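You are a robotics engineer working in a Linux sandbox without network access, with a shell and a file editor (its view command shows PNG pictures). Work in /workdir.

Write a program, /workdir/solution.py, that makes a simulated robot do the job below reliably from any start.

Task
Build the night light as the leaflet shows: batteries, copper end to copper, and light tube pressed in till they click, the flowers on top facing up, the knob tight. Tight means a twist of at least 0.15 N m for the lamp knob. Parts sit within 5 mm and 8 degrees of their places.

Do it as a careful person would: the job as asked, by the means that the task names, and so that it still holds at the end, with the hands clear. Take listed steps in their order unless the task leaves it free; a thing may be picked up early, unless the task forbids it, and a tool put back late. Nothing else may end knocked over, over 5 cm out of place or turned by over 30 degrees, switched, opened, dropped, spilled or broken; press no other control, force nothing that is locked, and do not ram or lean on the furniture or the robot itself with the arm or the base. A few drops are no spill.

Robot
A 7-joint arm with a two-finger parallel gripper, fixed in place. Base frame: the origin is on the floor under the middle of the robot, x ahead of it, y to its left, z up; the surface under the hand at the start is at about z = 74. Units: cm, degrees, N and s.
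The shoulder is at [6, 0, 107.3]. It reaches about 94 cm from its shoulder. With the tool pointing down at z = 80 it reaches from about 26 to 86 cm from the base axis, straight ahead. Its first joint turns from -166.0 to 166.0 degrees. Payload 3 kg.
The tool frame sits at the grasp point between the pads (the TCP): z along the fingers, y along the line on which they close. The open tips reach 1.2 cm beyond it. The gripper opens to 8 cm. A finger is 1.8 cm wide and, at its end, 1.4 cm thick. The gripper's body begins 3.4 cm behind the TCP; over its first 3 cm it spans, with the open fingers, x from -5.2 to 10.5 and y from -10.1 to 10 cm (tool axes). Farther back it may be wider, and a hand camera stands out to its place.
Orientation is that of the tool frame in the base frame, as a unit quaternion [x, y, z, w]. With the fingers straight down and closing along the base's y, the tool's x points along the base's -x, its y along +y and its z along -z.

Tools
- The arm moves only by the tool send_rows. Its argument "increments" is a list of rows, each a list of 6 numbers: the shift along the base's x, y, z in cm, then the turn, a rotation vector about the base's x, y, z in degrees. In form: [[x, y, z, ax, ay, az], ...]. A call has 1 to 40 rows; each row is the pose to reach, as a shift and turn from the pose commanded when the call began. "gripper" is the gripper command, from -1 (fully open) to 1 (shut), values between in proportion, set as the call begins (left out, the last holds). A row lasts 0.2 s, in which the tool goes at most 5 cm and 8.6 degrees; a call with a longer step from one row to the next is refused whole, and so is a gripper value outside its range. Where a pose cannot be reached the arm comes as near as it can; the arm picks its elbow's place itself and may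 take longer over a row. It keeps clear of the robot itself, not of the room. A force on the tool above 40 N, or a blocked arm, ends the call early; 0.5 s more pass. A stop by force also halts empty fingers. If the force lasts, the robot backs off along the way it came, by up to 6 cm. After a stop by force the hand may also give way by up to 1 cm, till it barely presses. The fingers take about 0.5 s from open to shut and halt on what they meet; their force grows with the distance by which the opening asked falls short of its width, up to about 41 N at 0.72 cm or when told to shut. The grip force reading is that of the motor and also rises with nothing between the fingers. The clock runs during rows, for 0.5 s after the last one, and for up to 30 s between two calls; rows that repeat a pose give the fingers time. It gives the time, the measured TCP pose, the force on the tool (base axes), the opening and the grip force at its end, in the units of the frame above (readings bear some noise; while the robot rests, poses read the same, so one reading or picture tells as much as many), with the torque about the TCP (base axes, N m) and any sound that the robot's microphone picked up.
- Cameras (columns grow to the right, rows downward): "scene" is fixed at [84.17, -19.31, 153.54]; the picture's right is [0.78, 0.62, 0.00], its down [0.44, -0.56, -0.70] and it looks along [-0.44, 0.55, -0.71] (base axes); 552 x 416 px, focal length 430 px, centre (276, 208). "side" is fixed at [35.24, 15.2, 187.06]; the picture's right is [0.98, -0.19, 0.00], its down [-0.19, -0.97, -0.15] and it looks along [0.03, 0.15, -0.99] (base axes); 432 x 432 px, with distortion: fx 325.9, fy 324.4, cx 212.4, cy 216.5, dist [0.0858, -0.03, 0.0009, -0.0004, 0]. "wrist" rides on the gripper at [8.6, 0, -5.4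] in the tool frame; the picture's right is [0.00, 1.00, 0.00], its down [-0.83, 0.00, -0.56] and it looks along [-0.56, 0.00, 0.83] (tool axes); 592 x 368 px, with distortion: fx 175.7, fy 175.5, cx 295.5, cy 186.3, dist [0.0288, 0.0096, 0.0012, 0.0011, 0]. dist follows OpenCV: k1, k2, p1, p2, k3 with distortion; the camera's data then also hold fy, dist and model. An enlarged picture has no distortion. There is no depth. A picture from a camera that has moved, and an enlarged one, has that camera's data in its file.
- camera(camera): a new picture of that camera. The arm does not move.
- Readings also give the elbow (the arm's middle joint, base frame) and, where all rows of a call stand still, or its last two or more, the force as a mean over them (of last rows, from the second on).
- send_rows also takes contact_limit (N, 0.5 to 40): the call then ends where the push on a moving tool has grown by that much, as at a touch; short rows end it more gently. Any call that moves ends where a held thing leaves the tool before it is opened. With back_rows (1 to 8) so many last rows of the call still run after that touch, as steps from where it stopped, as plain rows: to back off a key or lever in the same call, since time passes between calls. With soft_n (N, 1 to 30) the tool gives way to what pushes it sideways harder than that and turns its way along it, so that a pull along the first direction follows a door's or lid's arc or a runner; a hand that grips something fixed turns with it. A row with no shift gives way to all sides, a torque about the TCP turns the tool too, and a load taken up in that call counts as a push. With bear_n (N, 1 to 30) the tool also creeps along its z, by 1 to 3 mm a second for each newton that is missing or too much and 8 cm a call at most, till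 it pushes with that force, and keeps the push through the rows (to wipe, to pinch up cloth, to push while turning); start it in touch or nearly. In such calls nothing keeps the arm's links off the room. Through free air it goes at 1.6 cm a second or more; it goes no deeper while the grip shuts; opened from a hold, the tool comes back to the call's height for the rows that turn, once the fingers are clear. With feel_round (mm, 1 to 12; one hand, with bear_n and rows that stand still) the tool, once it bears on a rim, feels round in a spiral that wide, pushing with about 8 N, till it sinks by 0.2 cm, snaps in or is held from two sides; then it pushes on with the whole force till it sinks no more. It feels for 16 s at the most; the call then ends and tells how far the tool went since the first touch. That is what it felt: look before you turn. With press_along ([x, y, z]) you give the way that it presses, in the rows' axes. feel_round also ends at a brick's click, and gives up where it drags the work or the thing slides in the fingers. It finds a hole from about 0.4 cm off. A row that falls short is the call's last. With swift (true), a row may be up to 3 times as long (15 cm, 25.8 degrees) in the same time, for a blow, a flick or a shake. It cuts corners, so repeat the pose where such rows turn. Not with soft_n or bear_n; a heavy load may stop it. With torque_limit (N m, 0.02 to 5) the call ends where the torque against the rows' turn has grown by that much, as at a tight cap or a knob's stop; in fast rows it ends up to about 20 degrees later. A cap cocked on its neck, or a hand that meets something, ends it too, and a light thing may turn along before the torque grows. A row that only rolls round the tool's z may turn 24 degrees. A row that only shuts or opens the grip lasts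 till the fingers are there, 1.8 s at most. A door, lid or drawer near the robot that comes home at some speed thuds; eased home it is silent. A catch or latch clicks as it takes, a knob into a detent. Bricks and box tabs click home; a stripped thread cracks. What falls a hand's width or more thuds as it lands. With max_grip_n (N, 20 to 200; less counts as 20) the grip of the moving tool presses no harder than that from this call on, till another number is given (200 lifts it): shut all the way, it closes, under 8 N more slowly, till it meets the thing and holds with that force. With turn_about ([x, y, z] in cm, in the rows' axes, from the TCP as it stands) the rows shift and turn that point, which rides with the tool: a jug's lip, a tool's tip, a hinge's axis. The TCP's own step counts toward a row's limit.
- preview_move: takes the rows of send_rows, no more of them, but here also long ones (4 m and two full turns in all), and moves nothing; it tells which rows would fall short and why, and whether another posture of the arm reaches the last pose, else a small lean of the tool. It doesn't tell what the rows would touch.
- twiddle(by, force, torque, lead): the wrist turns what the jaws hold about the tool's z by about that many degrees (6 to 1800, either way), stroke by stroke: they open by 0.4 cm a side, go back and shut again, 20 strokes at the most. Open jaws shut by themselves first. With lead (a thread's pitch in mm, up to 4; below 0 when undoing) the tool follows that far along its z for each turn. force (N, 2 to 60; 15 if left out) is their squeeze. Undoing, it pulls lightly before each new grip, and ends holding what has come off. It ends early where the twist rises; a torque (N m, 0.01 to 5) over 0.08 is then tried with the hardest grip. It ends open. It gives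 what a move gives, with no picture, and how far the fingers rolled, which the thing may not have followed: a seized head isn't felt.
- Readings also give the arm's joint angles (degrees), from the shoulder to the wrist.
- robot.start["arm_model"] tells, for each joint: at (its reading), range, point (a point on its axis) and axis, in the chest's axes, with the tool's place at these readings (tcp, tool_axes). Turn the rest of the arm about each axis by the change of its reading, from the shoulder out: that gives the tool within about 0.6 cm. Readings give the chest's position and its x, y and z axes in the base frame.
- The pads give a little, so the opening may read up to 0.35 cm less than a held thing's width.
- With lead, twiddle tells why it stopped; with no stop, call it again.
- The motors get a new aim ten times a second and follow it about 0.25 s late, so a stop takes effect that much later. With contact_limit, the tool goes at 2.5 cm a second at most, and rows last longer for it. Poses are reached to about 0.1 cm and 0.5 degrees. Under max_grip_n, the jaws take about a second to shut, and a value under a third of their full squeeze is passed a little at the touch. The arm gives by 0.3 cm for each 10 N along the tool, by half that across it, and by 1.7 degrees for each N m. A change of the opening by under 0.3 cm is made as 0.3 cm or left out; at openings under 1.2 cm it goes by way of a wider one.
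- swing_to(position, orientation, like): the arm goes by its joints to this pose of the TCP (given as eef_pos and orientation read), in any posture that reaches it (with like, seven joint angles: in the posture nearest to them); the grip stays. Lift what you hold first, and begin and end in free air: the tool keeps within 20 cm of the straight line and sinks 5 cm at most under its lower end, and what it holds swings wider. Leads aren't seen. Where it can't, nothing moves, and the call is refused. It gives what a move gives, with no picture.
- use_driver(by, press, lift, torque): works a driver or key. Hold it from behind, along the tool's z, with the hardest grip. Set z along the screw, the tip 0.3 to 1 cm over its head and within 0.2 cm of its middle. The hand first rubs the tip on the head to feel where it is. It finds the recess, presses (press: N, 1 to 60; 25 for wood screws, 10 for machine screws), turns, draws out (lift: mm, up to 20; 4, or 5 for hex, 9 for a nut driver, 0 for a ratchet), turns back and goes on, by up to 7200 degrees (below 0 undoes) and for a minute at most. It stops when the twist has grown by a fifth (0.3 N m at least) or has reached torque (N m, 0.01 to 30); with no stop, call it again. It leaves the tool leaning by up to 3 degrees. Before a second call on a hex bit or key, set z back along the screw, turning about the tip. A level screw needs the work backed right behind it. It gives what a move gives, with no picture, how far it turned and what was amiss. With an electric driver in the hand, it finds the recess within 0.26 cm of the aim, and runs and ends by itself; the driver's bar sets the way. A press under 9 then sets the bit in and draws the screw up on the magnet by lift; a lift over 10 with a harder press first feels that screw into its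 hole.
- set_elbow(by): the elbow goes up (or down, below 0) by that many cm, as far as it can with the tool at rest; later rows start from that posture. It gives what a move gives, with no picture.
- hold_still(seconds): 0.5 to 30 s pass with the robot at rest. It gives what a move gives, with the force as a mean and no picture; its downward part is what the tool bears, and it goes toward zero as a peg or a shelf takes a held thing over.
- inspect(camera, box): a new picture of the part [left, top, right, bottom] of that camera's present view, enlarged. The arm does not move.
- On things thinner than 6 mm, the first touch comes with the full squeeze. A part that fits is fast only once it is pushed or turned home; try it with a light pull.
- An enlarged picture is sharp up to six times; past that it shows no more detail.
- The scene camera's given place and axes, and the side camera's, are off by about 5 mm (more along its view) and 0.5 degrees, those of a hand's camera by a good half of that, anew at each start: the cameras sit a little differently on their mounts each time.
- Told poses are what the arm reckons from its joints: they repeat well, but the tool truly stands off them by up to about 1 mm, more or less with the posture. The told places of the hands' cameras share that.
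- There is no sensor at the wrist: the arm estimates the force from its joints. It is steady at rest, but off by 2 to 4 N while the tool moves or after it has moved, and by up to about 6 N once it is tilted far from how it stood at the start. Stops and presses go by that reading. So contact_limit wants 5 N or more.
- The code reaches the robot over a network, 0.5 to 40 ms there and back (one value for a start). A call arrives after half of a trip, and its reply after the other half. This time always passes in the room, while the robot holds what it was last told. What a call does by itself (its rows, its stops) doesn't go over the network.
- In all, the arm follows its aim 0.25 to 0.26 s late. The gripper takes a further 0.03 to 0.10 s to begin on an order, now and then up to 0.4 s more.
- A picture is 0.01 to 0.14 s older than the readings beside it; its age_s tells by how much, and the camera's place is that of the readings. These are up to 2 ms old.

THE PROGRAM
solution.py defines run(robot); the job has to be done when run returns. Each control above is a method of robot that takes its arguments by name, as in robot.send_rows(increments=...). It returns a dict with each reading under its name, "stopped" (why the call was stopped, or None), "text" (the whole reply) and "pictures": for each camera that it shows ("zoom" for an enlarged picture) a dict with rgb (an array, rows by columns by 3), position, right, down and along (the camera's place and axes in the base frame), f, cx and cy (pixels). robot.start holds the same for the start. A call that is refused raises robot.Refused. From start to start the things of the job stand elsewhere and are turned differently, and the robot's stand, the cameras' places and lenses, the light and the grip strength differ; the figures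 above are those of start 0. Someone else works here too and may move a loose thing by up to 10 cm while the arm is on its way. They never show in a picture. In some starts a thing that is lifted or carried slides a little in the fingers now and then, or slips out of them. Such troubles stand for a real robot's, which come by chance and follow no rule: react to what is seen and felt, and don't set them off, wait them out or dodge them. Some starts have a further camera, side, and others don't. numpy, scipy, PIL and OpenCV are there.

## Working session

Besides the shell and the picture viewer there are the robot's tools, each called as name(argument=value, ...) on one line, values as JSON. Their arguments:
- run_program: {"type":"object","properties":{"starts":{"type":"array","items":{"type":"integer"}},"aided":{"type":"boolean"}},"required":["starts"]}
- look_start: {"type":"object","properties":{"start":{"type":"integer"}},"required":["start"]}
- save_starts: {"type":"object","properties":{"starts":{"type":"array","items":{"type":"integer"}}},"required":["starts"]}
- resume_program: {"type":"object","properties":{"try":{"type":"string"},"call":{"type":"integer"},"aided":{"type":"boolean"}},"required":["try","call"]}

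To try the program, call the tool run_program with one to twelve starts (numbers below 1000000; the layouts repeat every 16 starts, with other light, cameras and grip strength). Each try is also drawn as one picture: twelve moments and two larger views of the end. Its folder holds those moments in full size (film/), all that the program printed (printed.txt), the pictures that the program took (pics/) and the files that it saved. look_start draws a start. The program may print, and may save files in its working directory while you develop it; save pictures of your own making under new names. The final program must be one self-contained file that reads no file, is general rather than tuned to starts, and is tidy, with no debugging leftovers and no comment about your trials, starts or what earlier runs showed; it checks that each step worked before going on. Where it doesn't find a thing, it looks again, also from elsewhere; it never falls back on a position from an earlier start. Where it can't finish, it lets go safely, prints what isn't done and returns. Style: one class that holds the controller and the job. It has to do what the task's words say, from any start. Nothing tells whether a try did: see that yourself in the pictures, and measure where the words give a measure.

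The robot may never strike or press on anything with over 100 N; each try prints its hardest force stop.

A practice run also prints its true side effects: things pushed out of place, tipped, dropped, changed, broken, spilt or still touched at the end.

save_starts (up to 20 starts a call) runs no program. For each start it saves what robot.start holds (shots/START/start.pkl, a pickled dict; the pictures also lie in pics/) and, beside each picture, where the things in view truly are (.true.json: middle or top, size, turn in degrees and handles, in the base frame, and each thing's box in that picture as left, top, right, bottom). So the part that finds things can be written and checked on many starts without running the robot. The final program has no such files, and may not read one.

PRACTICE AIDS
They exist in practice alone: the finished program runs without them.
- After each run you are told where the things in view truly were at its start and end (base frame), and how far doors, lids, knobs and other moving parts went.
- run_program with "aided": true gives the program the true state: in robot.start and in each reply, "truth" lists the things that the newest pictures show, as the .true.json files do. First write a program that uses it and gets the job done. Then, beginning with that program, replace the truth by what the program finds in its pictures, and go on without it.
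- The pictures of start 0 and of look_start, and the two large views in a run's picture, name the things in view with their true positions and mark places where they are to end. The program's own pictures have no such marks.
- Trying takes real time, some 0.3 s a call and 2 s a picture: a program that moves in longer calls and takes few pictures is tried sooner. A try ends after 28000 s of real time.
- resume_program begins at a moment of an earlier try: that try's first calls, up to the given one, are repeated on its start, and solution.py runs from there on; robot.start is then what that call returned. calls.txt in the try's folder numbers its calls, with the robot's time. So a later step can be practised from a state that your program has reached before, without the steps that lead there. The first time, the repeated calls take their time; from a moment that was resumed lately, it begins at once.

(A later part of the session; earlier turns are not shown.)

View /workdir/a.png

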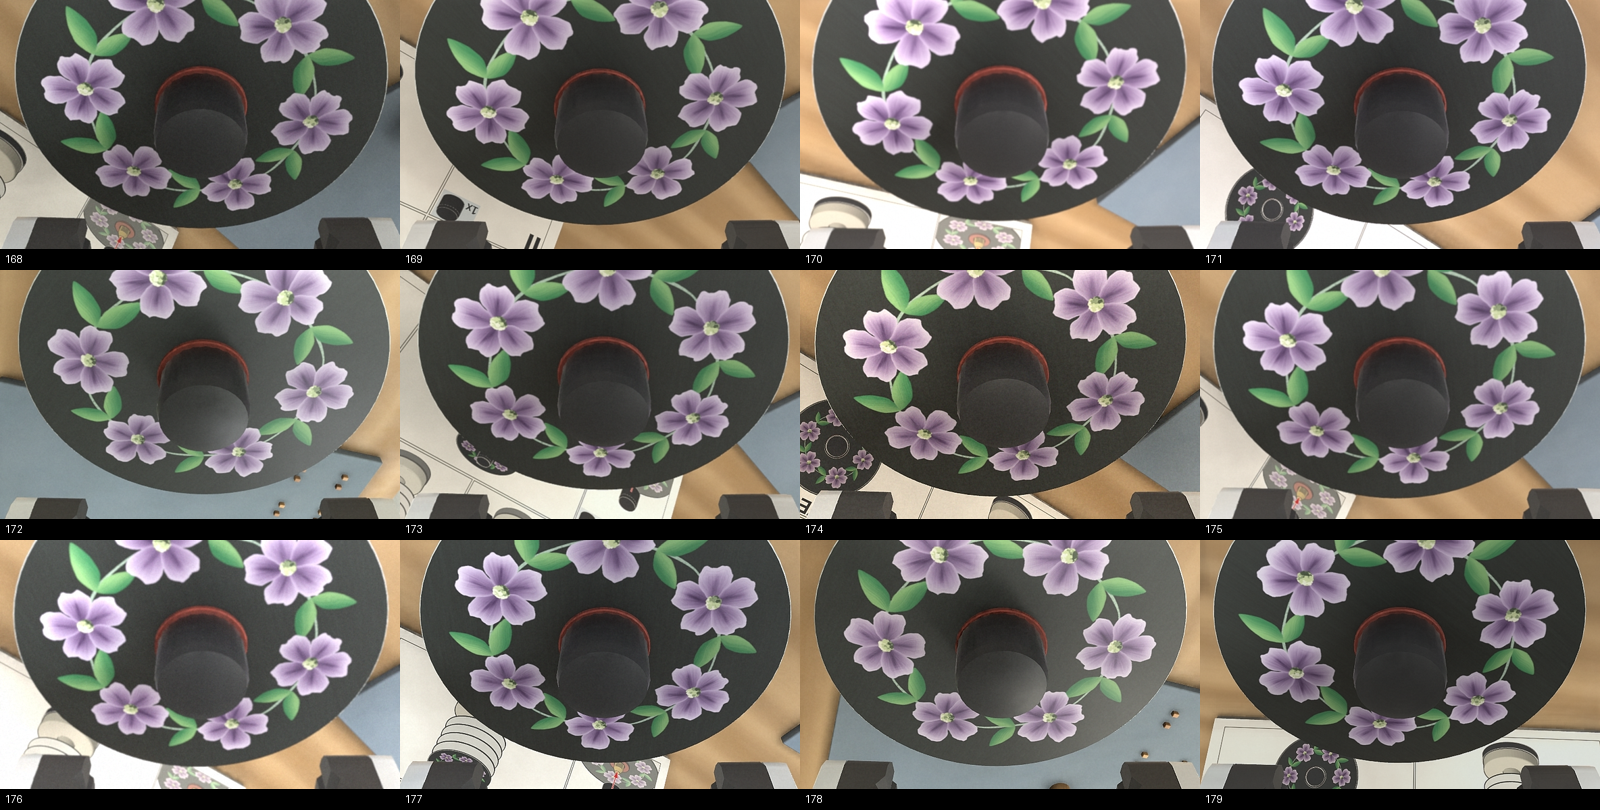

